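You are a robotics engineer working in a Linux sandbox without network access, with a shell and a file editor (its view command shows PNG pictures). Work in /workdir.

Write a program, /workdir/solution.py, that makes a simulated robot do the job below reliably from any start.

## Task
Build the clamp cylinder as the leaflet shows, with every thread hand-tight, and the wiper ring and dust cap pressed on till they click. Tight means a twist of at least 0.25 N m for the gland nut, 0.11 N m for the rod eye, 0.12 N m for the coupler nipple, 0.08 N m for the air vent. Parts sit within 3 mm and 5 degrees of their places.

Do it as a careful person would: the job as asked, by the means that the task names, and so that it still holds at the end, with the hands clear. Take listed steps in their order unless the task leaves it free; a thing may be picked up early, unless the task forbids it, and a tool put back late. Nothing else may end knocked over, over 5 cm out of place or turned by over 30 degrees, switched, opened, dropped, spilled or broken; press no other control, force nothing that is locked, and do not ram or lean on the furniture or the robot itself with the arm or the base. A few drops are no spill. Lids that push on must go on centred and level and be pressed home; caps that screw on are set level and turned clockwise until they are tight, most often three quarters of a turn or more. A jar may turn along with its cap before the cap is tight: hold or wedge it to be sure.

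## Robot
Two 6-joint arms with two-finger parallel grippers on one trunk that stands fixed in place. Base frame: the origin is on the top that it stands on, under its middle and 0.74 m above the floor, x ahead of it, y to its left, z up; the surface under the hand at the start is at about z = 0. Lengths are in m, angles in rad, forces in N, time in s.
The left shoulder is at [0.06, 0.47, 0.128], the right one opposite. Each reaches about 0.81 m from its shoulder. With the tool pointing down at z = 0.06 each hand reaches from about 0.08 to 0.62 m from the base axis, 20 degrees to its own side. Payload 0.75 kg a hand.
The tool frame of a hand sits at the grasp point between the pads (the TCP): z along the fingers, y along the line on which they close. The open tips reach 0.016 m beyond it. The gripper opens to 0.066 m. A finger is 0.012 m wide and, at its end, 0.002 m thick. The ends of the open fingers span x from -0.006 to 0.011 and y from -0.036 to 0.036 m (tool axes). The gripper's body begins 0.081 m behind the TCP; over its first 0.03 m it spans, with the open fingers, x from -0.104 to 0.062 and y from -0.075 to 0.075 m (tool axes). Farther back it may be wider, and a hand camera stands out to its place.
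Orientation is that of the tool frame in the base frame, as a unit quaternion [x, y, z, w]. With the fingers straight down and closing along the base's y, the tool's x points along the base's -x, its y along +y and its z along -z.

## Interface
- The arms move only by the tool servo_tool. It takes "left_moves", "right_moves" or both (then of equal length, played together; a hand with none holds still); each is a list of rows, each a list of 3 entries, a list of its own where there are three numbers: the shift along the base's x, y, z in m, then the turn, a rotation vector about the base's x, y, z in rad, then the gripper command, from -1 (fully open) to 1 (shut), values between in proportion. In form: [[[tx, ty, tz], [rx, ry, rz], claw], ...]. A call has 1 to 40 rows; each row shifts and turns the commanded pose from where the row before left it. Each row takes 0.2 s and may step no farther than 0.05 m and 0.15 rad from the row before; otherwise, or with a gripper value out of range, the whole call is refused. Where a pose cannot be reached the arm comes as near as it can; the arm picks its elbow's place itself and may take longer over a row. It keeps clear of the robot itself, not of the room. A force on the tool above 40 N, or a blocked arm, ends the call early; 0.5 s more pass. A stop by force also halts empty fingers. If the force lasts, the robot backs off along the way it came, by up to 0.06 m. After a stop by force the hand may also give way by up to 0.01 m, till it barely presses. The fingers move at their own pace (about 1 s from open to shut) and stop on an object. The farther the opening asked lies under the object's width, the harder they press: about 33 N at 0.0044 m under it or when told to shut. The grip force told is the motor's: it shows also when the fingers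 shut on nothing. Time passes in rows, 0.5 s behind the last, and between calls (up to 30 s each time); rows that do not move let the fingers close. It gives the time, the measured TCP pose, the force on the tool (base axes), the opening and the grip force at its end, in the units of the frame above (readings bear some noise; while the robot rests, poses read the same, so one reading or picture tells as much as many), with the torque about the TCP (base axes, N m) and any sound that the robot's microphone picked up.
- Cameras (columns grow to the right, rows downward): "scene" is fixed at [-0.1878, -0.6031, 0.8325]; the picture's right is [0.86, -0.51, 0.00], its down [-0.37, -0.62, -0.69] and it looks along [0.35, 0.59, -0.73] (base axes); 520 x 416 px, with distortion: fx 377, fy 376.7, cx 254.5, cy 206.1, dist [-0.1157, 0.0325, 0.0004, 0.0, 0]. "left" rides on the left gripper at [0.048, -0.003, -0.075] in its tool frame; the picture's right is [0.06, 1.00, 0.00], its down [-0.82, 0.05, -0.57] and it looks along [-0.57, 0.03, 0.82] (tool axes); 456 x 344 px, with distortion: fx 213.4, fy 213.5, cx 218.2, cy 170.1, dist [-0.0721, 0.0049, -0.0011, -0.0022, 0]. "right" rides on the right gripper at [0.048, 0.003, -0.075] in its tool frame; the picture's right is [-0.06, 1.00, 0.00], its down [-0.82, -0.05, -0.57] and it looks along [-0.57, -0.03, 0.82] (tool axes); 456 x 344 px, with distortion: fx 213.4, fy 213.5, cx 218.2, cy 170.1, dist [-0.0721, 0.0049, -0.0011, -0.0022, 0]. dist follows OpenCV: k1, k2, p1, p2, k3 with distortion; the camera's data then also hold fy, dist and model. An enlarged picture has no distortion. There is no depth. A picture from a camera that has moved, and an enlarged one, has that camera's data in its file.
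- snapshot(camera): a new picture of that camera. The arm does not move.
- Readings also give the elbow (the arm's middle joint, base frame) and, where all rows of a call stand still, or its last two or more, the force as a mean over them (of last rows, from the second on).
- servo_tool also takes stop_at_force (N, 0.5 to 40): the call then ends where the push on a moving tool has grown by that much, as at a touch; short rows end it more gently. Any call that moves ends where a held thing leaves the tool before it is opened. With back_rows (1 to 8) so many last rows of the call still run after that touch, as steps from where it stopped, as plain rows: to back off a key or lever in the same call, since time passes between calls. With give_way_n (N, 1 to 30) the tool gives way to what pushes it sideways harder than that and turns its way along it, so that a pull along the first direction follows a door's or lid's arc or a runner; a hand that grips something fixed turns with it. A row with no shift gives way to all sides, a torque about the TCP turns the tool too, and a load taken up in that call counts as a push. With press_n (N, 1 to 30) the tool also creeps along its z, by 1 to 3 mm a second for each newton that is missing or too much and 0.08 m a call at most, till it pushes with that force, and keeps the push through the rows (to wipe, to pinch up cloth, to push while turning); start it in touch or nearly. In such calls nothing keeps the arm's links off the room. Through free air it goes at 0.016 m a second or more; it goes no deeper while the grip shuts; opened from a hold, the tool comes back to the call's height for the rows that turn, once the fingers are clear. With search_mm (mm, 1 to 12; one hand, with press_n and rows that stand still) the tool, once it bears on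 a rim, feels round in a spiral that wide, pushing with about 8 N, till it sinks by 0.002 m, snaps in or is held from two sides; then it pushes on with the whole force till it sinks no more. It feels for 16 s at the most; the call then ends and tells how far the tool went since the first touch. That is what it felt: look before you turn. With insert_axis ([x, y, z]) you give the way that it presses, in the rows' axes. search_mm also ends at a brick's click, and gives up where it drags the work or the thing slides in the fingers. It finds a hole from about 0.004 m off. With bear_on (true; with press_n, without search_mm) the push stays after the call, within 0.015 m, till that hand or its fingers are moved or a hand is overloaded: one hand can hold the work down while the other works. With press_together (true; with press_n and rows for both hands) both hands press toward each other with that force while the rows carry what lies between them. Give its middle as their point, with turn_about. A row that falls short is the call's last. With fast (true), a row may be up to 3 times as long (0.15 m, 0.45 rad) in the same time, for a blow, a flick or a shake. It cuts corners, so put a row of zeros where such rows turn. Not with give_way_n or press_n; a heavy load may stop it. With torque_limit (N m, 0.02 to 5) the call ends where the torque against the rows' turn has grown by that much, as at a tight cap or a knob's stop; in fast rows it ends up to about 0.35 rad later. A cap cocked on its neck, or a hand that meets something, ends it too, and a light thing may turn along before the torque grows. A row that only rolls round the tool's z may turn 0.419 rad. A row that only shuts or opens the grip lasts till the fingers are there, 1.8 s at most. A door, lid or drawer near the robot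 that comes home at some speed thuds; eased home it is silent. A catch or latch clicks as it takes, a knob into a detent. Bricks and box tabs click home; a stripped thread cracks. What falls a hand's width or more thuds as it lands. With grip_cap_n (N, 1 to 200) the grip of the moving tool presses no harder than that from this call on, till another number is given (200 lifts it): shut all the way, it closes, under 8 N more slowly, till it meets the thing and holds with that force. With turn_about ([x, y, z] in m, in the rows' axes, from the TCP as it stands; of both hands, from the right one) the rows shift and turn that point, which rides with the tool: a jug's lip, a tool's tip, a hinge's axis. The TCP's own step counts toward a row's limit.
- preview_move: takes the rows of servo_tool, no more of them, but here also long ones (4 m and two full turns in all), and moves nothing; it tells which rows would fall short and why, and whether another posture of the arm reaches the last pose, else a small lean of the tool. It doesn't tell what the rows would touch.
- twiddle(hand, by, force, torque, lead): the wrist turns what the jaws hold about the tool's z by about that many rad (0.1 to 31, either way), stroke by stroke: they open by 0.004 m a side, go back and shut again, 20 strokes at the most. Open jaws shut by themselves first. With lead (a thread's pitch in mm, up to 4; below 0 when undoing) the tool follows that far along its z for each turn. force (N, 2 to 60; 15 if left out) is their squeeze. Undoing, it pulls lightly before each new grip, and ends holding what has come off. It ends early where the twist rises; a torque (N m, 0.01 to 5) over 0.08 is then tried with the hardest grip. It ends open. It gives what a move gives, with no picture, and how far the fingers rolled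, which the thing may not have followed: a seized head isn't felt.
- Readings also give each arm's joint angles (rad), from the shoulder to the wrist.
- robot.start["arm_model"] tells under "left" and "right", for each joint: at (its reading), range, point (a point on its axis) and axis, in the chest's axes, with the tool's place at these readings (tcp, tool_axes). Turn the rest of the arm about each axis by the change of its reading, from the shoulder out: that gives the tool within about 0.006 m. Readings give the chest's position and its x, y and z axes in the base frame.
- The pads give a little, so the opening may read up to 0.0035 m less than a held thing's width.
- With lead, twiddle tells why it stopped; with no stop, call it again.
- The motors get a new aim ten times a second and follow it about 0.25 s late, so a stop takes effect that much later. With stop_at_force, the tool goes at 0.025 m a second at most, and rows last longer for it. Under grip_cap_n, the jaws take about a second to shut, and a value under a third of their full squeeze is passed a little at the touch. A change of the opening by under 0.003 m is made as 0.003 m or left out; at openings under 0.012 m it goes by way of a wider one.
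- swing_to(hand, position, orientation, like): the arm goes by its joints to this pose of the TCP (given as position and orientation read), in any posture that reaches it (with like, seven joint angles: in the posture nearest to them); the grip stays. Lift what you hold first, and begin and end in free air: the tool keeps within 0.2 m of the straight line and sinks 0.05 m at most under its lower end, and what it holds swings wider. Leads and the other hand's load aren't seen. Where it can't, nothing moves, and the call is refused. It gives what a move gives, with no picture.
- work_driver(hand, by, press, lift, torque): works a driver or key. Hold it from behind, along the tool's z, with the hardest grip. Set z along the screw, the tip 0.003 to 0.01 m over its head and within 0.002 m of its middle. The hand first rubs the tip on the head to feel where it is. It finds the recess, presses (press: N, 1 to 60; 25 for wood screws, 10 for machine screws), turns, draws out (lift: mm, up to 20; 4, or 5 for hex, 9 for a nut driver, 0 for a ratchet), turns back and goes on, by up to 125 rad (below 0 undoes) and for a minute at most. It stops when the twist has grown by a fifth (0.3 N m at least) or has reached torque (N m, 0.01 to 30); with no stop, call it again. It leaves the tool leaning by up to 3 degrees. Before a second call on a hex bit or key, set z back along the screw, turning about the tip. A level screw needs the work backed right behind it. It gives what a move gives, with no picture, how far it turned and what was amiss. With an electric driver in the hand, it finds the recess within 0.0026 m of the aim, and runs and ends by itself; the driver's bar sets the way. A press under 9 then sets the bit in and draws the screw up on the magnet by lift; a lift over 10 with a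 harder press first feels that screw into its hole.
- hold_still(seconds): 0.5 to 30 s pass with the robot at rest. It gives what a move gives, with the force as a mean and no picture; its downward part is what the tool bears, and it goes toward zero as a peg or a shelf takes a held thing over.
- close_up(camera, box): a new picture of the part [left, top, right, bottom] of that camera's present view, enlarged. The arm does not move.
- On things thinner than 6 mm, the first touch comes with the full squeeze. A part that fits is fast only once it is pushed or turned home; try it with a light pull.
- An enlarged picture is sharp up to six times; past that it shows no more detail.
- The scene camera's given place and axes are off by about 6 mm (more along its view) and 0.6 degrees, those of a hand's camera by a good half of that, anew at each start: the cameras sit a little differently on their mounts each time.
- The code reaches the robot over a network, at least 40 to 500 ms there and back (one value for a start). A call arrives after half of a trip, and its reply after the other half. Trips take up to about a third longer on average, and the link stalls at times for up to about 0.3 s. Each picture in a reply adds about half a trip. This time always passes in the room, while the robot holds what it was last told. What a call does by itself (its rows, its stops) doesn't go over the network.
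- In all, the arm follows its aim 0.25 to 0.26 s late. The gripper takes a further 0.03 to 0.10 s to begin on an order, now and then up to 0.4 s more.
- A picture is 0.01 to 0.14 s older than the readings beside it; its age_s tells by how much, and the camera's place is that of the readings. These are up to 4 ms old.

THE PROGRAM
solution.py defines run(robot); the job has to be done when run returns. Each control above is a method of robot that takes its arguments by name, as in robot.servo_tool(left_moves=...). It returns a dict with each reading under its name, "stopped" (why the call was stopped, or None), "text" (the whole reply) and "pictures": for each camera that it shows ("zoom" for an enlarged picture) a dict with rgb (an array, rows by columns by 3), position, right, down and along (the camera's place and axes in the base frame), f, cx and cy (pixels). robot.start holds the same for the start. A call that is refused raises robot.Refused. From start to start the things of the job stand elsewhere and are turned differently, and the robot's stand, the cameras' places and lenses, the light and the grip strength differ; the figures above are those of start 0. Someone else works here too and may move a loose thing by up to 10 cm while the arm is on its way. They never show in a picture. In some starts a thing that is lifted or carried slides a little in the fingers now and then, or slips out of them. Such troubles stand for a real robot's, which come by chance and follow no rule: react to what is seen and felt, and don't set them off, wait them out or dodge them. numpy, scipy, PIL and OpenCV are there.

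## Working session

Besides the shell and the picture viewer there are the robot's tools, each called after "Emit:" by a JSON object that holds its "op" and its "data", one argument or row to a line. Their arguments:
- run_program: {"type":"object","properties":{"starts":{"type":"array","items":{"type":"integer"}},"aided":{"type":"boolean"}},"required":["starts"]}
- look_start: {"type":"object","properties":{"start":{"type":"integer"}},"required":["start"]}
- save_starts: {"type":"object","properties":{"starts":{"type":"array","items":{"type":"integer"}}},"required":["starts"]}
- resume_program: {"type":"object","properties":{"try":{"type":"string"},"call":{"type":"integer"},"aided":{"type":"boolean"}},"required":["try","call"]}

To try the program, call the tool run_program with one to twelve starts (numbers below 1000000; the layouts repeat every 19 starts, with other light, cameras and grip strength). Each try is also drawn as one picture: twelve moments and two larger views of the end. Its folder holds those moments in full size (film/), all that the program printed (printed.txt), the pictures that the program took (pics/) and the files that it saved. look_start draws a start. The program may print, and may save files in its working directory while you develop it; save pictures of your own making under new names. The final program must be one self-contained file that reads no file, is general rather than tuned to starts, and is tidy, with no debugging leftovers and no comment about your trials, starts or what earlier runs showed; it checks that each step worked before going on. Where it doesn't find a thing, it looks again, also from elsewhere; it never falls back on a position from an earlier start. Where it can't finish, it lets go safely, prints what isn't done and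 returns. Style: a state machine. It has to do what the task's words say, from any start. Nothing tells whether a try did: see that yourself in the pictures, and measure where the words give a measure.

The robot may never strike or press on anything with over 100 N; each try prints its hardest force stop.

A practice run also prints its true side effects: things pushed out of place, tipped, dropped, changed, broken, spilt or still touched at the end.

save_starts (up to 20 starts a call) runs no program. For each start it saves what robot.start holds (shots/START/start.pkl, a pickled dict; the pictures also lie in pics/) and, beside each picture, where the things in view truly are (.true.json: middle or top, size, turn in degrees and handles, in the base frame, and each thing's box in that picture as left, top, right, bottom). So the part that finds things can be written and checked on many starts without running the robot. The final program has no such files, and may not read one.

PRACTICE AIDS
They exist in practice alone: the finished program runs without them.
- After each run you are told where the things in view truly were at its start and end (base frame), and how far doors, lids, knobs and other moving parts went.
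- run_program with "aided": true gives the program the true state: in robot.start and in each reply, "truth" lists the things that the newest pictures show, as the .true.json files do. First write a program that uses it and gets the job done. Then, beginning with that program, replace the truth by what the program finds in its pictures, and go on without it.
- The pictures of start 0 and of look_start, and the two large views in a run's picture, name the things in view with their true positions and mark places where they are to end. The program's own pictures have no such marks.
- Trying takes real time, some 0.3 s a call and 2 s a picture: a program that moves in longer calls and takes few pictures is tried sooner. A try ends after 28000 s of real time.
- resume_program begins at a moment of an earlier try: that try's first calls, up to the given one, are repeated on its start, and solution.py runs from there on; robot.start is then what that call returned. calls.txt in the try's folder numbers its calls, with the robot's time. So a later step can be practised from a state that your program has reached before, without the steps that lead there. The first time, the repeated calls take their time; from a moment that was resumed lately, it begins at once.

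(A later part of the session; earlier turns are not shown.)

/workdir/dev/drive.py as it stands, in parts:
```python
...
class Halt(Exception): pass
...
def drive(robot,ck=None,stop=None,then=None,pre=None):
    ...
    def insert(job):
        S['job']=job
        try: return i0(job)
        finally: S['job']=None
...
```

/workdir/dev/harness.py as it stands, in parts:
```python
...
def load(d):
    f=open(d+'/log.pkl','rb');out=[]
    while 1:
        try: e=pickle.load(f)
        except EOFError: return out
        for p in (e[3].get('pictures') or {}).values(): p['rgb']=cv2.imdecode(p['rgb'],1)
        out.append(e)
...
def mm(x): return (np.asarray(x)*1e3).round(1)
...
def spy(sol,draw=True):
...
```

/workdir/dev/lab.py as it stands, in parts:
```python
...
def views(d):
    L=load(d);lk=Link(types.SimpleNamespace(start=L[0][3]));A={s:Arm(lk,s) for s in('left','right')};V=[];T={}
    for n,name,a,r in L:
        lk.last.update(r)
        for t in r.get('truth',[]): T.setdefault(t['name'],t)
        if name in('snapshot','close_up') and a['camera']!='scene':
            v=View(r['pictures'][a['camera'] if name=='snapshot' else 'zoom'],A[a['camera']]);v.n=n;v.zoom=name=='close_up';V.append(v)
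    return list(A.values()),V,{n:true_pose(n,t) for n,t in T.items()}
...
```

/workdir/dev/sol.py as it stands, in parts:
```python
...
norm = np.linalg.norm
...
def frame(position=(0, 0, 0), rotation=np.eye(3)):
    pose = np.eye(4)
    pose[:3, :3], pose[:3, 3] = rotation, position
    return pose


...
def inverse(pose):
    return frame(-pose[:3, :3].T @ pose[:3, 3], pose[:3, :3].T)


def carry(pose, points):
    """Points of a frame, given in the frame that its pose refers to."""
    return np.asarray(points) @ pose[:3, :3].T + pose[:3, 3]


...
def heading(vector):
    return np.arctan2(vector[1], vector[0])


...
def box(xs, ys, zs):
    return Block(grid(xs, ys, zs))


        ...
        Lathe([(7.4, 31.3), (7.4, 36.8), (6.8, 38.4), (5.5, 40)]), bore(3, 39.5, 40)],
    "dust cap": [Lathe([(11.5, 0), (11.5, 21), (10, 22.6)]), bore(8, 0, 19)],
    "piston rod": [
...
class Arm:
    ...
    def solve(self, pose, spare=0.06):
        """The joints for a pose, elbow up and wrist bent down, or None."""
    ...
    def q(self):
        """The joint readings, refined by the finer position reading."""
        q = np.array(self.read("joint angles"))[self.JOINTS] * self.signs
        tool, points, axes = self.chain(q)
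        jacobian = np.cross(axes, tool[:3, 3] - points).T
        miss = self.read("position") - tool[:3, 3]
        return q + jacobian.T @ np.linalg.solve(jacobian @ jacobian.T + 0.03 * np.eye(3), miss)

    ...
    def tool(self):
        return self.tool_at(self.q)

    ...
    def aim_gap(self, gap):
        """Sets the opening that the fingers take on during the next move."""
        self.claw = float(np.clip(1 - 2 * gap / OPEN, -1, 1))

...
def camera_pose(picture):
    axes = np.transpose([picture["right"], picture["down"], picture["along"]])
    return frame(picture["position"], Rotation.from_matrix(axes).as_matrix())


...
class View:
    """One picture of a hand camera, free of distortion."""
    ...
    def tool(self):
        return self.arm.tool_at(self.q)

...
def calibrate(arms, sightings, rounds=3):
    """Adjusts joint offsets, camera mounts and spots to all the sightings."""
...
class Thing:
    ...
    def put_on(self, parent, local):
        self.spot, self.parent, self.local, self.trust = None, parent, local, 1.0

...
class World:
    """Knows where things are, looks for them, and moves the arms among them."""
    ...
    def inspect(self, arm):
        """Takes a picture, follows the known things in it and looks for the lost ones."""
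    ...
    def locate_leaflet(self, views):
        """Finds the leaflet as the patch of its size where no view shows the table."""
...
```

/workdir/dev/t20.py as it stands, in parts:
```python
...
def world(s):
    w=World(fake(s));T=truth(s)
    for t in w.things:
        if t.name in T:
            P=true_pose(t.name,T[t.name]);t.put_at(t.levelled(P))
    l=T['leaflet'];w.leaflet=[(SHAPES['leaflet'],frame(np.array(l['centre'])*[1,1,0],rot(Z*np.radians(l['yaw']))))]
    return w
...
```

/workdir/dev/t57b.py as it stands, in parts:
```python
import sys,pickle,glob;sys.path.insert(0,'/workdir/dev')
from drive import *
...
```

```bash
cd /workdir/runs/074_start4008; awk '/== approach coupler/{f=1} f' dbg.txt | cut -c1-200 | head -75; diff <(cut -d' ' -f1,4 calls.txt) <(cut -d' ' -f1,4 ../073_start4008/calls.txt) | head -5
```

```text
== approach coupler nipple call 205 t378 [ 301.6 -280.5   35. ] tilt 1.3
   206 t386 servo r 29  [ 296.4 -105.   104. ] F 1 0 2 Tz -0.07 roll -2.913 gap 21.1 30   
   207 HELD coupler nipple True e [0.72] n [222] [ 1.3  0.5 28.7] axis [  15.4  -18.6 -999.7] change [ 0.   0.1 -0.4 -0.9 -4.7  0.1] of 1
   zoom 208 cylinder body q1.03 e0.78 n251 [238.1 -71.6  56.7] [-0.4 -0.7  0.2 -0.1  2.2 -0.7]
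== insert coupler nipple call 208 t386 [299.8 -92.1  73.1] tilt 0.4
   209 t388 servo r 4  [ 293.  -106.8   89.5] F 1 1 2 Tz 0.02 roll -2.913 gap 21.1 30   
     lower to 58.0 True [ 0.3  0.5 58.7]
     settled True [ 0.4  0.3  0.7  0.1 -4.5  6.4] -> [ 0.4  0.3  0.7  0.1 -4.5  6.4] in 0
   210 t389 servo r 3  [ 291.6 -108.5   79.9] F 1 1 4 Tz 0.11 roll -2.909 gap 21.1 30   
     lower to 49.0 True [-0.6 -1.8 49.1]
     lower to 48.0 True [-0.6 -1.8 49.1]
== fasten coupler nipple call 210 t389 [295.1 -95.6  49.1] tilt 0.1
== screw coupler nipple call 210 t389 [295.1 -95.6  49.1] tilt 0.1
   211 t398 servo r 40 {'press_n': 3, 'torque_limit': 0.14} [ 293.  -109.7   77.9] F -3 -4 6 Tz 0.12 roll 2.66 gap 21.1 30   
   212 t399 servo r 8 {'stop_at_force': 1} [ 293.  -109.6   77.9] F 2 2 2 Tz 0.05 roll 2.663 gap 21.1 30 stopped in row 3 (right hand): the force on the tool changed by as much as was asked; the comma
== let_go coupler nipple call 212 t399 [296.1 -95.9  47.2] tilt 1.6
   213 t401 servo r 2  [ 293.2 -109.    77.7] F 2 4 0 Tz -0.01 roll 2.663 gap 38.1 0   
   214 t403 servo r 7  [ 292.2 -110.3  106.8] F 1 0 -4 Tz 0.07 roll 2.665 gap 38.1 0   
== check coupler nipple call 214 t403 [296.2 -94.2  47.2] tilt 1.6
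   215 t406 servo r 14  [ 294.5 -109.2  113.2] F 4 6 -1 Tz -0.08 roll -2.553 gap 38.1 0   
   zoom 216 cylinder body q1.08 e0.74 n215 [237.4 -72.1  57. ] [-0.8 -0.7  0.4  0.9  4.  -6. ]
   217 MOUNTED coupler nipple True e [0.7] n [241] [74.2 -0.4 47.9] axis [ 11.   11.1 999.9] change [  0.2  -0.4   0.7 -26.8  34.2   1.7] of 1
== regrip coupler nipple call 217 t406 [295.1 -95.7  47.9] tilt 0.9
   218 t409 servo r 3  [ 293.1 -105.8   99.9] F 1 0 2 Tz -0.07 roll -2.562 gap 38.1 0   
   219 t410 servo r 3  [ 291.1 -107.1   83.8] F 1 1 3 Tz -0.01 roll -2.564 gap 38.1 0   
   220 t411 servo r 1  [ 292.6 -107.7   78.4] F 0 1 2 Tz -0.05 roll -2.564 gap 38.1 0   
     settled True [-1.2  0.7  5.2  0.8  2.1  4.9] -> [ 0.4  0.2 -0.3  1.1  2.   1.1] in 1
   221 t412 servo r 2 {'grip_cap_n': 200} [ 292.5 -107.6   78.2] F -0 1 0 Tz -0.06 roll -2.564 gap 21.1 30   
== fasten coupler nipple call 221 t412 [295.1 -95.6  47.9] tilt 0.9
== screw coupler nipple call 221 t412 [295.1 -95.6  47.9] tilt 0.9
   222 t423 servo r 38 {'press_n': 3, 'torque_limit': 0.14} [ 293.1 -108.1   76.5] F -4 -5 5 Tz 0.12 roll 2.648 gap 21.1 30   
   223 t425 servo r 8 {'stop_at_force': 1} [ 293.2 -108.1   76.5] F -1 0 1 Tz 0.01 roll 2.651 gap 21.1 30 stopped in row 4 (right hand): the force on the tool changed by as much as was asked; the comm
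== let_go coupler nipple call 223 t425 [295.8 -95.5  46.4] tilt 1.0
   224 t426 servo r 2  [ 291.6 -110.5   76.5] F -3 -5 -1 Tz 0.07 roll 2.655 gap 38.1 0   
   225 t428 servo r 7  [ 291.9 -109.8  107.2] F -1 -0 -3 Tz 0.02 roll 2.655 gap 38.1 0   
== check coupler nipple call 225 t428 [295.1 -95.3  46.4] tilt 1.0
   226 t432 servo r 14  [ 294.6 -108.9  110.2] F 4 4 -1 Tz -0.09 roll -2.569 gap 38.1 0   
   zoom 227 cylinder body q1.07 e0.73 n206 [237.4 -72.   56.8] [ 0.2  0.1  0.3  1.   3.3 -1.3]
   228 MOUNTED coupler nipple True e [0.7] n [240] [74.1 -0.4 46.5] axis [  9.5  10.9 999.9] change [ 0.1 -0.4  0.1 -8.9 26.1 -2.6] of 1
== regrip coupler nipple call 228 t432 [295.1 -95.7  46.5] tilt 0.8
   229 t434 servo r 3  [ 292.2 -106.5   99. ] F 1 1 2 Tz -0.04 roll -2.595 gap 38.1 0   
   230 t436 servo r 3  [ 291.1 -106.4   81.5] F -0 1 2 Tz 0.06 roll -2.595 gap 38.1 0   
   231 t436 servo r 1  [ 290.6 -106.9   77.7] F 1 1 2 Tz 0.05 roll -2.583 gap 38.1 0   
   232 t437 servo r 1  [ 292.  -107.9   75.9] F -0 1 2 Tz -0.06 roll -2.581 gap 38.1 0   
   233 t438 servo r 1  [ 292.2 -108.6   75.6] F 1 3 -0 Tz -0.04 roll -2.583 gap 38.1 0   
   234 t439 servo r 1  [ 292.5 -109.5   75.4] F 2 3 -1 Tz -0.02 roll -2.583 gap 38.1 0   
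   235 t440 servo r 1  [ 292.8 -109.1   75.4] F 0 -1 -2 Tz -0.06 roll -2.587 gap 38.1 0   
   236 t441 servo r 1  [ 292.2 -108.    76.5] F -0 -1 -5 Tz -0.03 roll -2.595 gap 38.1 0   
     settled True [-1.2  1.4  4.2  4.2  0.3 11.1] -> [-0.  -0.2 -0.9 -1.6  3.9  7. ] in 6
   237 t442 servo r 2 {'grip_cap_n': 200} [ 292.1 -107.8   76.5] F 1 2 -0 Tz -0.05 roll -2.595 gap 21.1 30   
== fasten coupler nipple call 237 t442 [295.1 -95.6  46.5] tilt 0.8
== screw coupler nipple call 237 t442 [295.1 -95.6  46.5] tilt 0.8
   238 t454 servo r 38 {'torque_limit': 0.14} [ 293.4 -110.    75.7] F 1 -1 0 Tz 0.11 roll 2.639 gap 21.1 30   
== let_go coupler nipple call 238 t454 [295.4 -97.6  45.6] tilt 1.3
   239 t455 servo r 2  [ 294.5 -108.6   75.8] F 1 0 -2 Tz 0.0 roll 2.641 gap 38.1 0   
   240 t457 servo r 7  [ 295.4 -107.1  111.8] F 1 -0 -4 Tz 0.08 roll 2.642 gap 38.1 0   
== check coupler nipple call 240 t457 [295.2 -95.3  45.6] tilt 1.3
   241 t461 servo r 14  [ 297.8 -106.1  116. ] F 4 4 -0 Tz -0.04 roll -2.555 gap 38.1 0   
   zoom 242 cylinder body q1.09 e0.76 n249 [238. -73.  57.] [  0.8  -0.9   0.5   2.3   3.  -10.3]
   243 MOUNTED coupler nipple True e [0.7] n [241] [74.1 -0.5 45.3] axis [ 10.7  10.6 999.9] change [ 0.1 -0.5 -0.2  8.6 -0.4 10.8] of 1
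== regrip coupler nipple call 243 t461 [295.3 -97.3  45.3] tilt 0.9
   244 t464 servo r 4  [ 291.5 -107.9   95.6] F 1 1 2 Tz -0.05 roll -2.581 gap 38.1 0   
   245 t465 servo r 2  [ 291.9 -107.5   82.1] F 1 1 2 Tz -0.07 roll -2.583 gap 38.1 0   
   246 t466 servo r 1  [ 292.1 -109.3   76.9] F 0 2 2 Tz -0.02 roll -2.583 gap 38.1 0   
     settled True [-0.5  2.   6.   4.2 -2.1  8.8] -> [-0.3  0.1  0.7 -2.1  2.4  5.6] in 1
   247 t467 servo r 2 {'grip_cap_n': 200} [ 291.8 -109.7   75.7] F -2 -1 -0 Tz 0.1 roll -2.581 gap 21.1 30   
== fasten coupler nipple call 247 t467 [295.3 -97.3  45.3] tilt 0.9
== screw coupler nipple call 247 t467 [295.3 -97.3  45.3] tilt 0.9
   248 t474 servo r 32 {'torque_limit': 0.14} [ 294.4 -111.1   74.6] F 0 0 0 Tz 0.08 roll 1.855 gap 21.1 30   
   249 t477 servo r 14 {'torque_limit': 0.14} [ 293.1 -111.7   74.6] F -0 0 -1 Tz 0.12 roll 2.646 gap 21.1 30   
== let_go coupler nipple call 249 t477 [295.6 -98.3  44.4] tilt 0.4
   250 t478 servo r 2  [ 292.5 -111.7   73. ] F 4 6 0 Tz 0.08 roll 2.648 gap 38.1 0   
   251 t480 servo r 7  [ 291.1 -113.7  104.8] F -1 0 -5 Tz -0.04 roll 2.651 gap 38.1 0   
== check coupler nipple call 251 t480 [295.4 -96.9  44.4] tilt 0.4
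   252 t484 servo r 14  [ 293.2 -112.6  110. ] F 3 5 -1 Tz -0.09 roll -2.56 gap 38.1 0   
25,27c25,27
< 25 servo_tool
< 26 snapshot
< 27 close_up
---
```

```bash
cd /workdir; cat > solution.py <<'E'
import sys; sys.path.insert(0,'/workdir/dev')
from drive import *
def pre(job):
    p=job.part;p.put_on(job.world.base,frame(p.port+Z*.0455));job.arm.aim_gap(.038);job.arm.slack*=0
    return job.check
def run(robot): drive(robot,'074_start4008/237',pre=pre,stop=lambda j,n:j.world.link.robot.n>290 or j.todo[0].name=='dust cap')
E
cd runs/073_start4008; sed -n '205,256p' calls.txt | awk '{printf "%s:%s%s ", $1,$2,substr($4,1,1)}'; ls pics | grep png | sed -n '70,100p' | tr '\n' ' '
```

```text
205:372.1s 206:372.9s 207:373.9s 208:376.0s 209:376.1c 210:380.6s 211:380.7c 212:382.7s 213:383.5s 214:384.4s 215:385.4s 216:387.4s 217:387.6c 218:391.7s 219:391.8c 220:392.2c 221:394.1s 222:395.0s 223:395.8s 224:396.6s 225:397.5s 226:398.3s 227:399.2s 228:400.0s 229:400.8s 230:401.9s 231:402.9s 232:403.8s 233:404.6s 234:405.6s 235:407.0s 236:408.4s 237:410.5s 238:411.8s 239:411.9c 240:412.6c 241:414.0s 242:415.1s 243:416.1s 244:416.9s 245:418.0s 246:418.8s 247:420.3s 248:421.7s 249:423.8s 250:424.6s 251:424.8c 252:425.4c 253:427.1s 254:428.2s 255:429.0s 256:430.1s 1047_zoom.png 1057_zoom.png 1058_zoom.png 1068_zoom.png 1069_zoom.png 106_zoom.png 1079_zoom.png 1080_zoom.png 1089_zoom.png 108_zoom.png 1090_zoom.png 1099_zoom.png 1100_zoom.png 1112_zoom.png 1113_zoom.png 1122_zoom.png 1123_zoom.png 1132_zoom.png 1133_zoom.png 1148_zoom.png 1149_zoom.png 1159_zoom.png 1160_zoom.png 1169_zoom.png 1170_zoom.png 1181_zoom.png 1182_zoom.png 1192_zoom.png 1193_zoom.png 119_zoom.png 1202_zoom.png 
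```

Emit:
{"op": "resume_program", "data": {
  "try": "073_start4008",
  "call": 261
}}

```text
start 4008: the program ran to its end; ended at 542 s after 55 calls; force stops 0; side effects: none; picture: runs/075_start4008/film.png
truly, at the start (base frame, m): cylinder body middle [0.237, -0.069, 0.056], turned -25.0 degrees; piston rod middle [0.085, 0.034, 0.08], turned 169.0 degrees; stop tube middle [0.286, 0.18, 0.015], turned -157.0 degrees; return spring middle [0.303, 0.082, 0.027], turned 64.0 degrees; guide bush middle [0.219, 0.198, 0.011], turned -122.0 degrees; rod seal middle [0.179, 0.105, 0.004], turned -89.0 degrees; coupler nipple middle [0.232, 0.107, 0.011], turned -32.0 degrees; dust cap middle [0.338, -0.187, 0.011], turned 115.0 degrees; gland nut middle [0.145, -0.355, 0.02], turned 26.0 degrees; wiper ring middle [0.09, -0.068, 0.006], turned -103.0 degrees; rod eye middle [0.219, -0.215, 0.011], turned 35.0 degrees; leaflet middle [0.483, 0.087, 0.133], turned -80.0 degrees
truly, at the end (base frame, m): cylinder body middle [0.233, -0.072, 0.056], turned -27.0 degrees; piston rod middle [0.085, 0.034, 0.08], turned 169.0 degrees; stop tube middle [0.286, 0.18, 0.015], turned -157.0 degrees; return spring middle [0.303, 0.082, 0.027], turned 64.0 degrees; guide bush middle [0.219, 0.198, 0.011], turned -122.0 degrees; rod seal middle [0.179, 0.105, 0.004], turned -89.0 degrees; coupler nipple middle [0.289, -0.1, 0.064], turned 86.0 degrees; air vent middle [0.17, -0.04, 0.095], turned 177.0 degrees; dust cap middle [0.338, -0.187, 0.011], turned 115.0 degrees; gland nut middle [0.145, -0.355, 0.02], turned 26.0 degrees; wiper ring middle [0.09, -0.068, 0.006], turned -103.0 degrees; rod eye middle [0.219, -0.215, 0.011], turned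 35.0 degrees; fitting holder middle [0.1, -0.225, 0.01], turned -90.0 degrees; leaflet middle [0.483, 0.087, 0.133], turned -80.0 degrees
```

```bash
cd /workdir/runs/075_start4008; cut -c1-220 dbg.txt | head -60
```

```text
== check coupler nipple call 237 t437 [295.2 -95.3  45.5] tilt 0.0
   238 t440 servo r 13  [ 296.8 -105.7  118. ] F 3 4 1 Tz -0.03 roll -2.761 gap 37.8 0   
   zoom 239 cylinder body q1.12 e0.80 n265 [238.1 -68.5  56.8] [  0.9   3.8   0.3   1.2   2.3 -29.9]
   240 MOUNTED coupler nipple True e [0.67] n [245] [73.5  0.8 48.8] axis [  7.7  13.3 999.9] change [ -0.5   0.8   3.3 -13.7   7.1 -86.9] of 1
== regrip coupler nipple call 240 t440 [294.9 -94.   48.8] tilt 0.9
   241 t443 servo r 4  [ 291.9 -104.3   97.5] F 1 1 1 Tz 0.07 roll -2.697 gap 37.8 0   
   242 t444 servo r 2  [ 290.6 -105.4   84. ] F 1 1 2 Tz 0.07 roll -2.683 gap 37.8 0   
   243 t445 servo r 1  [ 290.2 -104.9   79.8] F 0 2 3 Tz 0.05 roll -2.674 gap 37.8 0   
   244 t446 servo r 1  [ 291.4 -106.3   77. ] F 2 5 -0 Tz -0.04 roll -2.674 gap 37.8 0   
   245 t446 servo r 1  [ 292.3 -108.1   77.3] F 0 1 -2 Tz -0.04 roll -2.681 gap 37.8 0   
   246 t447 servo r 1  [ 292.  -108.6   77.3] F -1 0 -4 Tz -0.06 roll -2.683 gap 37.8 0   
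   247 t448 servo r 1  [ 291.  -107.9   77.7] F -0 -1 -3 Tz 0.04 roll -2.683 gap 37.8 0   
   248 t449 servo r 1  [ 293.  -106.3   80. ] F -1 -2 -3 Tz -0.02 roll -2.683 gap 37.8 0   
     settled True [-1.5  0.8  4.4 -3.8  1.2  6.6] -> [ 0.8 -0.   0.4  1.2  1.6 -1.3] in 6
   249 t450 servo r 2 {'grip_cap_n': 200} [ 292.9 -105.2   80.2] F 1 0 -0 Tz -0.04 roll -2.683 gap 21.1 30   
== fasten coupler nipple call 249 t450 [294.7 -93.6  48.8] tilt 0.9
== screw coupler nipple call 249 t450 [294.7 -93.6  48.8] tilt 0.9
   250 t460 servo r 39 {'press_n': 3, 'torque_limit': 0.14} [ 293.1 -105.3   78.6] F 0 -1 7 Tz 0.13 roll 2.635 gap 21.1 30   
   251 t462 servo r 8 {'stop_at_force': 1} [ 293.2 -105.3   78.6] F 2 2 2 Tz 0.13 roll 2.639 gap 21.1 30 stopped in row 7 (right hand): the force on the tool changed by as much as was asked; the commanded pose now lies o
== let_go coupler nipple call 251 t462 [295.5 -93.8  47.2] tilt 0.6
   252 t463 servo r 2  [ 293.2 -104.4   78.6] F 1 1 0 Tz 0.08 roll 2.642 gap 38.1 0   
   253 t465 servo r 7  [ 292.  -106.   109.2] F 1 0 -4 Tz 0.07 roll 2.651 gap 38.1 0   
== check coupler nipple call 253 t465 [295.1 -95.   47.2] tilt 0.6
   254 t469 servo r 14  [ 295.5 -103.5  116.2] F -0 1 -0 Tz -0.05 roll -2.58 gap 38.1 0   
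   zoom 255 cylinder body q1.09 e0.75 n254 [238.  -68.1  56.9] [  0.7   3.5   0.4   1.5   2.7 -26.1]
   256 MOUNTED coupler nipple True e [0.75] n [240] [74.1 -0.3 47.8] axis [  9.6  11.5 999.9] change [ 0.1 -0.3  0.5 -4.7 18.9 25.8] of 1
== regrip coupler nipple call 256 t469 [294.9 -93.6  47.8] tilt 0.9
   257 t472 servo r 4  [ 292.9 -104.3   97.1] F 1 2 3 Tz -0.03 roll -2.595 gap 38.1 0   
   258 t473 servo r 2  [ 291.9 -105.7   83.6] F 1 2 2 Tz 0.04 roll -2.595 gap 38.1 0   
   259 t474 servo r 1  [ 291.8 -106.3   78.5] F 2 1 3 Tz 0.06 roll -2.595 gap 38.1 0   
     settled True [-0.1  0.1  5.1  3.8 -1.7  3.2] -> [-0.2 -0.5 -0.2 -4.3  1.3  4.1] in 1
   260 t475 servo r 2 {'grip_cap_n': 200} [ 291.5 -106.1   78.1] F 1 -0 -0 Tz 0.09 roll -2.592 gap 21.1 30   
== fasten coupler nipple call 260 t475 [294.9 -93.6  47.8] tilt 0.9
== screw coupler nipple call 260 t475 [294.9 -93.6  47.8] tilt 0.9
   261 t483 servo r 38 {'torque_limit': 0.14} [ 292.7 -107.5   76.5] F -1 -2 1 Tz 0.12 roll 2.656 gap 21.1 30   
== let_go coupler nipple call 261 t483 [295.3 -94.2  46.4] tilt 0.9
   262 t484 servo r 2  [ 291.2 -108.3   76.6] F 1 -1 -0 Tz -0.01 roll 2.66 gap 38.1 0   
   263 t486 servo r 7  [ 289.1 -109.7  107.2] F 1 0 -4 Tz 0.1 roll 2.658 gap 38.1 0   
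== check coupler nipple call 263 t486 [294.9 -93.2  46.4] tilt 0.9
   264 t490 servo r 14  [ 290.7 -107.7  112.2] F 2 2 -2 Tz -0.07 roll -2.574 gap 38.1 0   
   zoom 265 cylinder body q1.07 e0.73 n212 [237.9 -68.3  56.7] [ 0.1 -0.1  0.2  2.2  3.  -1.7]
   266 MOUNTED coupler nipple True e [0.72] n [239] [73.9 -0.5 46.5] axis [  8.9  11.6 999.9] change [-0.1 -0.5  0.1 -0.6 21.  -8.4] of 1
== regrip coupler nipple call 266 t490 [294.6 -93.9  46.5] tilt 0.8
   267 t492 servo r 3  [ 290.8 -102.2   98.5] F 0 2 3 Tz 0.04 roll -2.574 gap 38.1 0   
   268 t494 servo r 3  [ 289.7 -103.9   80.5] F 0 1 2 Tz 0.04 roll -2.574 gap 38.1 0   
   269 t494 servo r 1  [ 292.  -107.1   77.1] F -0 2 1 Tz 0.0 roll -2.574 gap 38.1 0   
     settled True [-2.2  2.2  3.2  2.  -3.   8.5] -> [ 0.4 -1.  -0.4 -1.7  6.2 -5.2] in 1
   270 t496 servo r 2 {'grip_cap_n': 200} [ 291.5 -106.2   77.1] F 1 2 1 Tz -0.04 roll -2.574 gap 21.1 30   
== fasten coupler nipple call 270 t496 [294.6 -93.9  46.5] tilt 0.8
== screw coupler nipple call 270 t496 [294.6 -93.9  46.5] tilt 0.8
   271 t506 servo r 38 {'torque_limit': 0.14} [ 292.4 -108.4   75.7] F -2 -4 -1 Tz 0.1 roll 2.653 gap 21.1 30   
== let_go coupler nipple call 271 t506 [294.9 -95.5  45.3] tilt 1.0
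   272 t507 servo r 2  [ 292.  -108.4   75.8] F 1 2 1 Tz -0.02 roll 2.66 gap 38.1 0   
   273 t509 servo r 7  [ 290.9 -111.2  107.1] F -0 -1 -4 Tz -0.05 roll 2.663 gap 38.1 0   
== check coupler nipple call 273 t509 [294.9 -93.5  45.3] tilt 1.0
   274 t513 servo r 14  [ 293.  -108.8  111.1] F 2 4 -0 Tz -0.04 roll -2.578 gap 38.1 0   
   zoom 275 cylinder body q1.07 e0.73 n208 [237.5 -69.3  56.9] [ -0.2  -0.8   0.4   2.3   2.1 -10.6]
   276 MOUNTED coupler nipple True e [0.73] n [240] [74.1 -0.4 45.4] axis [  8.9  11.3 999.9] change [ 0.1 -0.4  0.2 -2.5 23.8  2.5] of 1
== regrip coupler nipple call 276 t513 [294.1 -95.4  45.4] tilt 0.8
   277 t515 servo r 3  [ 291.7 -105.1   98.2] F 1 2 3 Tz -0.04 roll -2.585 gap 38.1 0   
```

```bash
cd /workdir/dev; ls ../runs/073_start4008/pics | grep '^0[0-7]' | grep png | tr '\n' ' '; cat ../runs/073_start4008/pics/004_*.json; echo; ls ../runs/074_start4008/ck*; head -c 1500 rep5.py
```

```text
000_left.png 000_right.png 000_scene.png 005_left.png 006_zoom.png 007_zoom.png 009_zoom.png 010_zoom.png 011_zoom.png 012_zoom.png 015_left.png 016_zoom.png 017_zoom.png 018_zoom.png 019_zoom.png 022_left.png 023_zoom.png 024_zoom.png 025_zoom.png 027_zoom.png 028_zoom.png 029_zoom.png 030_zoom.png 034_left.png 035_zoom.png 036_zoom.png 037_zoom.png 038_zoom.png 039_zoom.png 041_zoom.png 043_left.png 044_zoom.png 045_zoom.png 047_zoom.png 048_zoom.png 049_zoom.png 050_zoom.png 053_left.png 054_zoom.png 055_zoom.png 057_left.png 058_zoom.png 059_zoom.png 061_zoom.png 062_zoom.png 063_zoom.png 064_zoom.png 067_left.png 070_left.png 074_right.png 075_zoom.png 076_zoom.png 079_right.png 
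../runs/074_start4008/ck_0067_choose_vent.pkl
../runs/074_start4008/ck_0076_stop_over_vent.pkl
../runs/074_start4008/ck_0086_choose_vent.pkl
../runs/074_start4008/ck_0094_approach_vent.pkl
../runs/074_start4008/ck_0105_fasten_vent.pkl
../runs/074_start4008/ck_0118_fasten_vent.pkl
../runs/074_start4008/ck_0128_fasten_vent.pkl
../runs/074_start4008/ck_0139_fasten_vent.pkl
../runs/074_start4008/ck_0153_fasten_vent.pkl
../runs/074_start4008/ck_0161_choose_nipple.pkl
../runs/074_start4008/ck_0170_stop_over_nipple.pkl
../runs/074_start4008/ck_0180_choose_nipple.pkl
../runs/074_start4008/ck_0188_stop_over_nipple.pkl
../runs/074_start4008/ck_0197_choose_nipple.pkl
../runs/074_start4008/ck_0205_approach_nipple.pkl
../runs/074_start4008/ck_0210_fasten_nipple.pkl
../runs/074_start4008/ck_0221_fasten_nipple.pkl
../runs/074_start4008/ck_0237_fasten_nipple.pkl
../runs/074_start4008/ck_0247_fasten_nipple.pkl
../runs/074_start4008/ck_0263_fasten_nipple.pkl
../runs/074_start4008/ck_0272_choose_cap.pkl
"""offline: replay logged replies from checkpoints: rep5.py RUN CK[:ncalls] ..."""
import sys,os;sys.path.insert(0,'/workdir/dev')
import drive as D,harness,sol
from harness import load
run=sys.argv[1];L={e[0]:e for e in load('/workdir/runs/'+run)}
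class End(Exception): pass
class Rep:
    class Refused(Exception): pass
    def __init__(s,n,last): s.n,s.last,s.start=n,last,{}
    def __getattr__(s,name):
        def f(**a):
            s.n+=1
            if s.n>s.last or s.n not in L or L[s.n][1]!=name: raise End
            return L[s.n][3]
        return f
os.makedirs('/tmp/rep5',exist_ok=True);os.chdir('/tmp/rep5');harness._log=sys.stdout
D.instrument()
for a in sys.argv[2:]:
    n,k=(list(map(int,a.split(':')))+[3])[:2]
    job,state=D.job_for(Rep(n,n+k),f'{run}/{n}')
    job.state=state
    try: job.run()
    except End: passcat: '../runs/073_start4008/pics/004_*.json': No such file or directory
```

```bash
cd /workdir/dev; cat ../runs/073_start4008/pics/005_left.json; echo; cat ../runs/073_start4008/pics/006_zoom.json; echo; ls ../runs/073_start4008/pics | grep -E '^(0[89].|1[0-9].|2[0-4].)_' | grep png | tr '\n' ' '; sed -n '1,16p' ../runs/073_start4008/calls.txt; grep -n zoom ../runs/074_start4008/dbg.txt | head -60 | cut -c1-100
```

```text
{"position": [0.3312, 0.1954, 0.3833], "right": [0.6602, 0.7511, 0.0016], "down": [0.6103, -0.5376, 0.5819], "along": [0.4379, -0.3831, -0.8133], "f": 213.4, "cx": 218.2, "cy": 170.1, "fy": 213.5, "dist": [-0.0721, 0.0049, -0.0011, -0.0022, 0], "model": "radial", "age_s": 0.031}
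{"position": [0.3312, 0.1953, 0.3834], "right": [0.6602, 0.7511, 0.0016], "down": [0.6102, -0.5376, 0.582], "along": [0.438, -0.3832, -0.8132], "f": 690.4, "cx": 737.4, "cy": 404.6, "age_s": 0.038}
081_right.png 084_right.png 086_right.png 089_right.png 091_right.png 094_right.png 096_right.png 099_zoom.png 106_zoom.png 108_zoom.png 119_zoom.png 121_zoom.png 128_zoom.png 132_zoom.png 133_zoom.png 142_zoom.png 143_zoom.png 161_zoom.png 162_zoom.png 175_zoom.png 176_zoom.png 186_zoom.png 187_zoom.png 202_zoom.png 203_zoom.png 206_zoom.png 214_zoom.png 217_zoom.png 224_zoom.png 226_zoom.png 233_zoom.png 235_zoom.png 243_zoom.png 246_zoom.png 1 4.2 s servo_tool
2 6.1 s servo_tool
3 9.9 s servo_tool
4 10.1 s snapshot
5 10.3 s close_up
6 12.0 s close_up
7 13.4 s close_up
8 14.8 s close_up
9 15.6 s close_up
10 15.9 s close_up
11 19.6 s servo_tool
12 19.7 s snapshot
13 20.0 s close_up
14 21.5 s close_up
15 23.1 s close_up
16 24.6 s close_up
5:   zoom 5 cylinder body q1.01 e0.81 n417 [270.2 -81.2  43.8] 
6:   zoom 5 piston rod q0.27 e0.17 n175 [278.1 -59.4  81.9] 
7:   zoom 6 coupler nipple q0.25 e0.09 n258 [301.  171.   14.5] 
8:   zoom 6 piston rod q0.08 e0.01 n370 [303.4 169.6  78.6] 
9:   zoom 6 stop tube q0.95 e0.97 n161 [305.9 170.8   7.2] [  3.5   0.6  -7.8   9.  -65.4   0.1]
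10:   zoom 6 wiper ring q0.59 e0.54 n208 [304.4 170.2   9.5] [ 1.6  0.4  3.5 -7.5 14.  -0.2]
11:   zoom 6 rod eye q0.40 e0.25 n267 [299.3 174.5   7.8] 
12:   zoom 7 coupler nipple q0.87 e0.41 n209 [257.4  95.6   4.1] 
13:   zoom 7 piston rod q0.15 e0.05 n353 [267.9 103.1  83.2] 
14:   zoom 7 wiper ring q0.34 e0.16 n196 [258.9  93.3   6.2] [ 3.  -0.7  0.2 17.5 -9.1  0.1]
15:   zoom 7 rod eye q0.26 e0.10 n273 [259.2  90.5   8.8] 
16:   zoom 8 wiper ring q0.74 e0.56 n177 [134.7 -78.   -0.8] [ -8.8  -7.9  -6.8   1.1 -13.6  -0.4]
17:   zoom 8 rod eye q0.58 e0.30 n259 [148.4 -60.6   9.5] 
18:   zoom 9 return spring q1.09 e0.84 n216 [328.6  74.4  20.5] [  3.7  -0.1  -5.9 -21.5 -61.4  -1. 
19:   zoom 10 rod seal q0.94 e0.80 n124 [207.3  90.7  -3.3] [-7.8  3.6 -7.3  5.9 -1.6 -0.1]
21:   zoom 13 cylinder body q0.36 e0.16 n450 [432.3  66.1  53.8] 
22:   zoom 13 piston rod q0.12 e0.33 n56 [479.3 100.   77.3] 
23:   zoom 13 gland nut q0.04 e0.00 n171 [398.5 137.4  18.6] [-17.3  57.4  -0.9   7.5  12.9   1.1]
24:   zoom 14 cylinder body q0.43 e0.18 n312 [436.9 265.4  58.3] 
25:   zoom 14 piston rod q0.42 e0.21 n124 [367.7 269.6  80.3] 
26:   zoom 14 gland nut q0.36 e0.16 n126 [372.6 258.7  24. ] [-68.7 -22.4   4.5 -36.5  -0.5   4.4]
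27:   zoom 15 coupler nipple q0.98 e0.56 n185 [236.6 110.9   0.8] 
28:   zoom 15 stop tube q0.00 e0.01 n108 [237.4  99.2  15.1] [  0.5 -14.7   0.1  -8.4 -14.8   0.8]
29:   zoom 15 wiper ring q0.00 e-0.00 n112 [244.   98.2   5.3] [  7.9 -11.1  -0.8  -9.7   1.8  -0.1]
30:   zoom 15 rod eye q0.16 e0.06 n267 [238.7 100.9  14.3] 
31:   zoom 16 air vent q0.23 e0.05 n118 [210.8 211.7   6.7] 
32:   zoom 16 guide bush q1.08 e0.92 n174 [218.2 198.6  -4.2] [  4.    1.  -15.2  31.2  -4.    0.4]
34:   zoom 19 piston rod q0.48 e0.18 n77 [ 436.8 -136.4   79.9] 
35:   zoom 19 gland nut q0.00 e0.10 n103 [525.5 -26.   19.5] [104.6  28.9  -0.    0.4  -1.6  -0.1]
36:   zoom 20 piston rod q0.26 e0.15 n155 [364.7 251.1  79.8] 
37:   zoom 20 gland nut q0.27 e0.14 n158 [370.  242.3  19.4] [-24.2 -22.9  -0.1  -0.5   0.6  -0.1]
38:   zoom 21 coupler nipple q0.35 e0.09 n229 [80.2 15.5 10.9] 
39:   zoom 21 piston rod q1.08 e0.70 n330 [75.4 18.4 80.1] 
40:   zoom 21 stop tube q0.41 e0.23 n145 [80.6 12.2 15. ] [ 0.4 -4.2 -0.   7.2  0.8 -0.5]
41:   zoom 21 gland nut q0.23 e0.08 n337 [69.3 13.2 19.4] [-11.7  -3.5  -0.1  -0.8   0.1   0. ]
42:   zoom 21 wiper ring q0.44 e0.23 n179 [75.2 17.7  6. ] [-3.1  1.3 -0.  -0.1  1.3  0. ]
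43:   zoom 21 rod eye q0.51 e0.26 n246 [73.4 25.7 10.8] 
44:   zoom 22 coupler nipple q0.25 e0.06 n197 [ 78.8 -90.8  11. ] 
45:   zoom 22 stop tube q0.37 e0.25 n128 [ 84.8 -86.3  15.1] [ 1.9 -2.6  0.1  4.2  1.1  0.8]
46:   zoom 22 wiper ring q1.02 e0.94 n181 [ 80.9 -84.7   5.3] [-0.2  1.3 -0.8 -1.  -5.2 -0.8]
47:   zoom 22 rod eye q0.58 e0.27 n278 [ 81.5 -74.2  11. ] 
48:   zoom 23 coupler nipple q0.92 e0.37 n204 [223.7  91.7  11.1] 
49:   zoom 23 rod eye q0.22 e0.09 n215 [219.4  99.6  10.9] 
50:   zoom 24 rod eye q0.47 e0.14 n170 [  2.6 117.4  11. ] 
52:   zoom 27 piston rod q0.00 e0.00 n0 [206.8 -76.4  79.7] 
53:   zoom 27 gland nut - 
54:   zoom 28 coupler nipple q0.24 e0.03 n129 [222.5 198.1  11. ] 
55:   zoom 28 piston rod q0.41 e0.24 n273 [211.4 200.1  79.8] 
56:   zoom 28 stop tube q0.45 e0.21 n112 [220.  202.8  15. ] [ 1.2  5.9  0.  -0.5  0.5 -0. ]
57:   zoom 28 gland nut q0.27 e0.13 n361 [205.7 195.   19.5] [-13.1  -2.5  -0.   -3.6   6.5  -0.2]
58:   zoom 28 wiper ring q0.67 e0.38 n83 [215.7 200.7   6.1] [-3.5  5.   0.  -1.   0.6 -0. ]
59:   zoom 28 rod eye q0.60 e0.28 n146 [215.3 191.6  11. ] 
60:   zoom 29 coupler nipple q1.00 e0.48 n187 [225.3 105.8  11.3] 
61:   zoom 29 wiper ring q0.17 e0.10 n119 [224.8 111.6   6. ] [ 1.8  9.5 -0.  -0.2  1.1  0. ]
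62:   zoom 29 rod eye q0.21 e0.08 n121 [235.2 100.4  11. ] 
63:   zoom 30 air vent q0.31 e0.10 n92 [  80.3 -174.9    8.4] 
64:   zoom 31 fitting holder q1.11 e0.95 n226 [  93.9 -226.1   11.4] 
66:   zoom 34 coupler nipple q0.44 e0.11 n161 [ 208.2 -237.7   11.1] 
67:   zoom 34 piston rod q0.33 e0.15 n154 [ 209.7 -234.9   79.8] 
68:   zoom 34 stop tube q0.38 e0.16 n102 [ 205.9 -226.1   15. ] [ 0.3  0.9 -0.   0.6 -0.1 -0.1]
```

```bash
cd /workdir/dev; cat > rep6.py <<'E'
"""offline: replay the survey's pictures of an unlogged run: rep6.py RUN LOGGED_RUN_OF_SAME_START [last pic]"""
import sys,os,json;sys.path.insert(0,'/workdir/dev')
from drive import *
import harness
run,ref=sys.argv[1:3];last=int(sys.argv[3])
start=load('/workdir/runs/'+ref)[0][3]
pics=[]
for f in sorted(glob.glob(f'/workdir/runs/{run}/pics/*.json'),key=lambda f:int(os.path.basename(f).split('_')[0])):
    n,kind=os.path.basename(f)[:-5].split('_')
    if 0<int(n)<=last: pics.append((int(n),kind,dict(json.load(open(f)),rgb=cv2.imread(f[:-4]+'png')[:,:,::-1].copy())))
class R:
    class Refused(Exception): pass
    start=start;n=0
    def snapshot(s,camera): return {'pictures':{camera:s.cur}}
    def close_up(s,camera,box):
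        L=s.cur;k=456/(box[2]-box[0]);want=np.array([(box[0]+box[2])/2,(box[1]+box[3])/2,box[2]-box[0]])
        def bx(p): k=p['f']/L['f'];return np.array([L['cx']+(228-p['cx'])/k,L['cy']+(172-p['cy'])/k,456/k])
        c=sorted(s.zooms,key=lambda z:norm(bx(z[2])-want))
        if c and norm(bx(c[0][2])-want)<20+.15*want[2]: s.n=c[0][0];return {'pictures':{'zoom':c[0][2]}}
        v=View(L,s.arm);im=cv2.resize(v.rgb[box[1]:box[3],box[0]:box[2]],(456,344),interpolation=cv2.INTER_CUBIC);s.n=-1
        p={a:b for a,b in L.items() if a not in('dist','fy')};p.update(rgb=im,f=L['f']*k,cx=(L['cx']-box[0]+.5)*k-.5,cy=(L['cy']-box[1]+.5)*k-.5);return {'pictures':{'zoom':p}}
os.makedirs('/tmp/rep6',exist_ok=True);os.chdir('/tmp/rep6');harness._log=open('dbg.txt','w');spy(sol)
r=R();w=World(r);views=[]
n0=World.note
def note(w,t,f): print('   note',r.n,t,f'q{f.quality:.2f} e{f.score:.2f}',mm(carry(f.pose,t.centre)));n0(w,t,f)
World.note=note
for i,(n,kind,p) in enumerate(pics):
    if kind=='zoom': continue
    arm=r.arm=w.arms[kind=='right'];r.cur=p;r.n=n;r.zooms=list(itertools.takewhile(lambda z:z[1]=='zoom',pics[i+1:]))
    off=arm.offsets;arm.offsets=0*off;tool=camera_pose(p)@inverse(arm.given_mount);q=arm.solve(tool,-1);arm.offsets=off
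    j=np.zeros(7);j[arm.JOINTS]=q*arm.signs;w.link.last.update({kind+'_joint angles':j,kind+'_position':tool[:3,3]})
    print(n,kind,q.round(2));views.append(w.inspect(arm));print('      offsets',mm(arm.offsets))
calibrate(w.arms,w.sightings,5);w.locate_leaflet(views)
for t in w.things: print(t,None if t.pose is None else mm(t.middle),round(t.trust,2))
print('leaflet',mm(w.leaflet[0][1][:3,3]),np.degrees(heading(w.leaflet[0][1][:3,0])))
w.link.robot=None;pickle.dump((w,views),open('/tmp/rep6/w.pkl','wb'))
E
time python3 rep6.py 073_start4008 074_start4008 97 > /tmp/r6.txt; grep -v note /tmp/r6.txt | cut -c1-110 | tail -52; python3 - <<'E'
import sys;sys.path.insert(0,'/workdir/dev')
from drive import *
n,j,_=pickle.load(open('/workdir/runs/074_start4008/ck_0067_choose_vent.pkl','rb'));w=j.world
print([mm(a.offsets) for a in w.arms],mm(w.leaflet[0][1][:3,3]),np.degrees(heading(w.leaflet[0][1][:3,0])))
E
```

```text
5 left [-0.79  0.35  0.81  0.    1.98 -0.  ]
      offsets [ -1.1 -12.4   2.7 -17.2  28.9   0.9]
15 left [-0.34 -0.09  1.45 -0.3   2.   -0.96]
      offsets [ -1.   13.1 -31.  -36.4  40.2  46.5]
22 left [-1.22  0.11  1.2  -0.19  1.54 -2.55]
      offsets [ -0.1   9.1 -24.7 -40.7  44.4  39.3]
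34 left [-1.24 -0.09  1.45  0.29  2.01  0.94]
      offsets [  0.2   9.  -23.5 -43.   46.6  45.7]
43 left [-1.5   0.05  1.28  0.36  1.87  1.48]
      offsets [  0.2  12.2 -28.6 -47.1  52.2  57.7]
53 left [-1.04 -0.32  1.67  0.34  1.68  1.91]
      offsets [  0.3   9.8 -27.2 -47.4  54.5  56.2]
57 left [-1.46 -0.42  1.76  0.22  1.53  2.49]
      offsets [ -0.    3.8 -17.2 -51.4  50.4  55.4]
67 left [-1.18  0.14  1.15 -0.26  2.02  2.13]
      offsets [  0.    3.8 -17.2 -51.4  50.4  55.4]
70 left [-0.16  0.38  0.81  0.37  1.98  1.56]
      offsets [  0.3  -1.7 -15.3 -52.9  55.   51. ]
74 right [ 0.6  -0.11  1.45  0.29  2.01  0.96]
      offsets [ 12.8 -16.2   0.4 -40.4 -17.5 -18.9]
79 right [ 1.12 -0.1   1.47  0.3   2.    0.95]
      offsets [ 14.   10.4 -20.7 -42.9 -21.8 -27.8]
81 right [ 1.31  0.39  0.74  0.    2.01 -0.  ]
      offsets [ 23.3   2.8  -8.8 -43.4 -32.1 -22.9]
84 right [ 1.51 -0.1   1.46 -0.29  2.   -0.95]
      offsets [ 29.4   7.4  -7.8 -47.  -39.6 -19.4]
86 right [ 1.31 -0.24  1.55 -0.01  1.82 -1.05]
      offsets [ 29.    8.5 -12.  -46.  -37.5 -18.8]
89 right [ 1.5   0.05  1.28 -0.36  1.87 -1.47]
      offsets [ 29.7   7.5  -9.7 -46.9 -39.9 -18.9]
91 right [ 0.96 -0.06  1.4  -0.33  1.67 -1.97]
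      offsets [ 30.1   8.  -11.3 -47.  -39.5 -18.8]
94 right [ 0.54 -0.34  1.69  0.35  1.69  1.9 ]
      offsets [ 30.    8.7 -11.9 -47.  -39.7 -18.9]
96 right [1.22 0.1  1.21 0.2  1.54 2.55]
      offsets [ 30.1   8.7 -12.9 -46.9 -38.9 -19.3]
cylinder body [241.1 -68.1  56.6] 1.09
fitting holder [ 106.8 -226.9   10. ] 1.16
air vent [ 265.1 -387.2    8.5] 0.96
coupler nipple [232.8 107.2  11. ] 0.97
dust cap [ 344.3 -184.6   11.3] 1.08
piston rod [248.  -53.2  79.8] 0.87
stop tube [286.3 183.4  15. ] 1.15
return spring [304.6  84.4  26.5] 1.15
guide bush [217.7 199.4  11. ] 1.1
rod seal [180.2 104.8   4. ] 1.08
gland nut [ 154.8 -356.6   19.5] 0.98
wiper ring [ 94.2 -70.6   6.1] 0.94
rod eye [ 225.6 -215.6   10.9] 1.24
leaflet [484.  94.   0.] -78.0
[array([ 37.9,   0. ,  -4.3, -58.1,  48.5,  54.2]), array([ 30.4,  10.8, -11.4, -46.6, -41.5, -20.3])] [484.  94.   0.] -78.0
real	0m42.541s
user	0m48.019s
sys	0m0.652s
```

```bash
cd /workdir/dev; grep 'piston\|body\|left' /tmp/r6.txt | head -40; grep 'piston' /tmp/rep6/dbg.txt | cut -c1-90 | awk '$5>"q0.45"'
```

```text
5 left [-0.79  0.35  0.81  0.    1.98 -0.  ]
   note 6 cylinder body q1.03 e0.84 [270.1 -81.7  43.7]
15 left [-0.34 -0.09  1.45 -0.3   2.   -0.96]
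22 left [-1.22  0.11  1.2  -0.19  1.54 -2.55]
   note 22 cylinder body q1.02 e0.66 [233.8 -91.1  57.2]
   note 25 piston rod q1.06 e0.67 [79.  15.5 80.1]
34 left [-1.24 -0.09  1.45  0.29  2.01  0.94]
   note 36 piston rod q0.67 e0.36 [84.7 27.6 79.7]
43 left [-1.5   0.05  1.28  0.36  1.87  1.48]
   note 43 cylinder body q0.92 e0.64 [237.1 -83.5  56.8]
   note 48 piston rod q0.89 e0.63 [81.4 22.4 79.7]
53 left [-1.04 -0.32  1.67  0.34  1.68  1.91]
   note 54 piston rod q0.87 e0.60 [237.7 -65.8  79.8]
57 left [-1.46 -0.42  1.76  0.22  1.53  2.49]
67 left [-1.18  0.14  1.15 -0.26  2.02  2.13]
70 left [-0.16  0.38  0.81  0.37  1.98  1.56]
   note 74 cylinder body q1.04 e0.68 [223.4 -69.8  61. ]
   note 79 cylinder body q1.05 e0.69 [239.5 -79.8  58. ]
   note 81 cylinder body q1.06 e0.69 [242.7 -73.2  55.3]
   note 84 cylinder body q1.01 e0.64 [239.5 -72.6  55. ]
   note 86 cylinder body q1.04 e0.68 [240.7 -69.8  56.4]
   note 89 cylinder body q1.05 e0.69 [240.6 -69.3  56.5]
   note 91 cylinder body q1.04 e0.69 [240.4 -69.   56.5]
   note 94 cylinder body q1.04 e0.68 [240.3 -68.5  56.5]
   note 96 cylinder body q1.09 e0.74 [241.2 -68.5  56.8]
cylinder body [241.1 -68.1  56.6] 1.09
piston rod [248.  -53.2  79.8] 0.87
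   zoom 25 piston rod q1.06 e0.67 n329 [79.  15.5 80.1] 
   zoom 48 piston rod q0.89 e0.63 n239 [81.4 22.4 79.7] 
   zoom 54 piston rod q0.99 e0.60 n77 [237.7 -65.8  79.8] 
   zoom 58 piston rod q0.46 e0.19 n187 [372.5 259.3  79.7] 
   zoom 61 piston rod q0.75 e0.65 n223 [75.  22.4 79.7] 
```

```bash
cd /workdir/dev; python3 - <<'E'
import sys;sys.path.insert(0,'/workdir/dev')
from drive import *
import collections
C=collections.Counter();N=0
for d in sorted(glob.glob('/workdir/runs/0[67]*')):
    f=sorted(glob.glob(d+'/ck_00*choose_vent.pkl'))
    if not f: continue
    n,j,_=pickle.load(open(f[0],'rb'));w=j.world;N+=1
    c={t.name:sum(s.spot is t.spot for s in w.sightings) for t in w.things}
    C.update(min(v,5) for v in c.values())
    few={k:(v,round(float([t for t in w.things if t.name==k][0].trust),2)) for k,v in c.items() if v<2}
    if few: print(d[14:],n,few)
print(N,sorted(C.items()))
E
```

```text
060_start111 77 {'piston rod': (1, 1.07)}
060_start112 65 {'coupler nipple': (1, 0.91)}
060_start114 79 {'air vent': (1, 1.11)}
061_start2001 72 {'coupler nipple': (1, 1.04)}
061_start2003 67 {'coupler nipple': (1, 1.01), 'piston rod': (1, 0.9)}
061_start2005 63 {'coupler nipple': (1, 1.0)}
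061_start2006 62 {'coupler nipple': (1, 1.04)}
061_start2008 52 {'coupler nipple': (1, 0.99)}
061_start2009 73 {'coupler nipple': (1, 0.91)}
067_start11 62 {'coupler nipple': (1, 1.05)}
067_start14 74 {'coupler nipple': (1, 0.96)}
067_start18 82 {'coupler nipple': (1, 1.12), 'piston rod': (1, 1.12)}
069_start2017 65 {'coupler nipple': (1, 0.97)}
069_start2020 63 {'coupler nipple': (1, 1.06)}
070_start3002 78 {'air vent': (1, 0.97)}
072_start3005 68 {'coupler nipple': (1, 0.97)}
072_start3010 58 {'coupler nipple': (1, 0.89)}
43 [(1, 19), (2, 22), (3, 23), (4, 50), (5, 445)]
```

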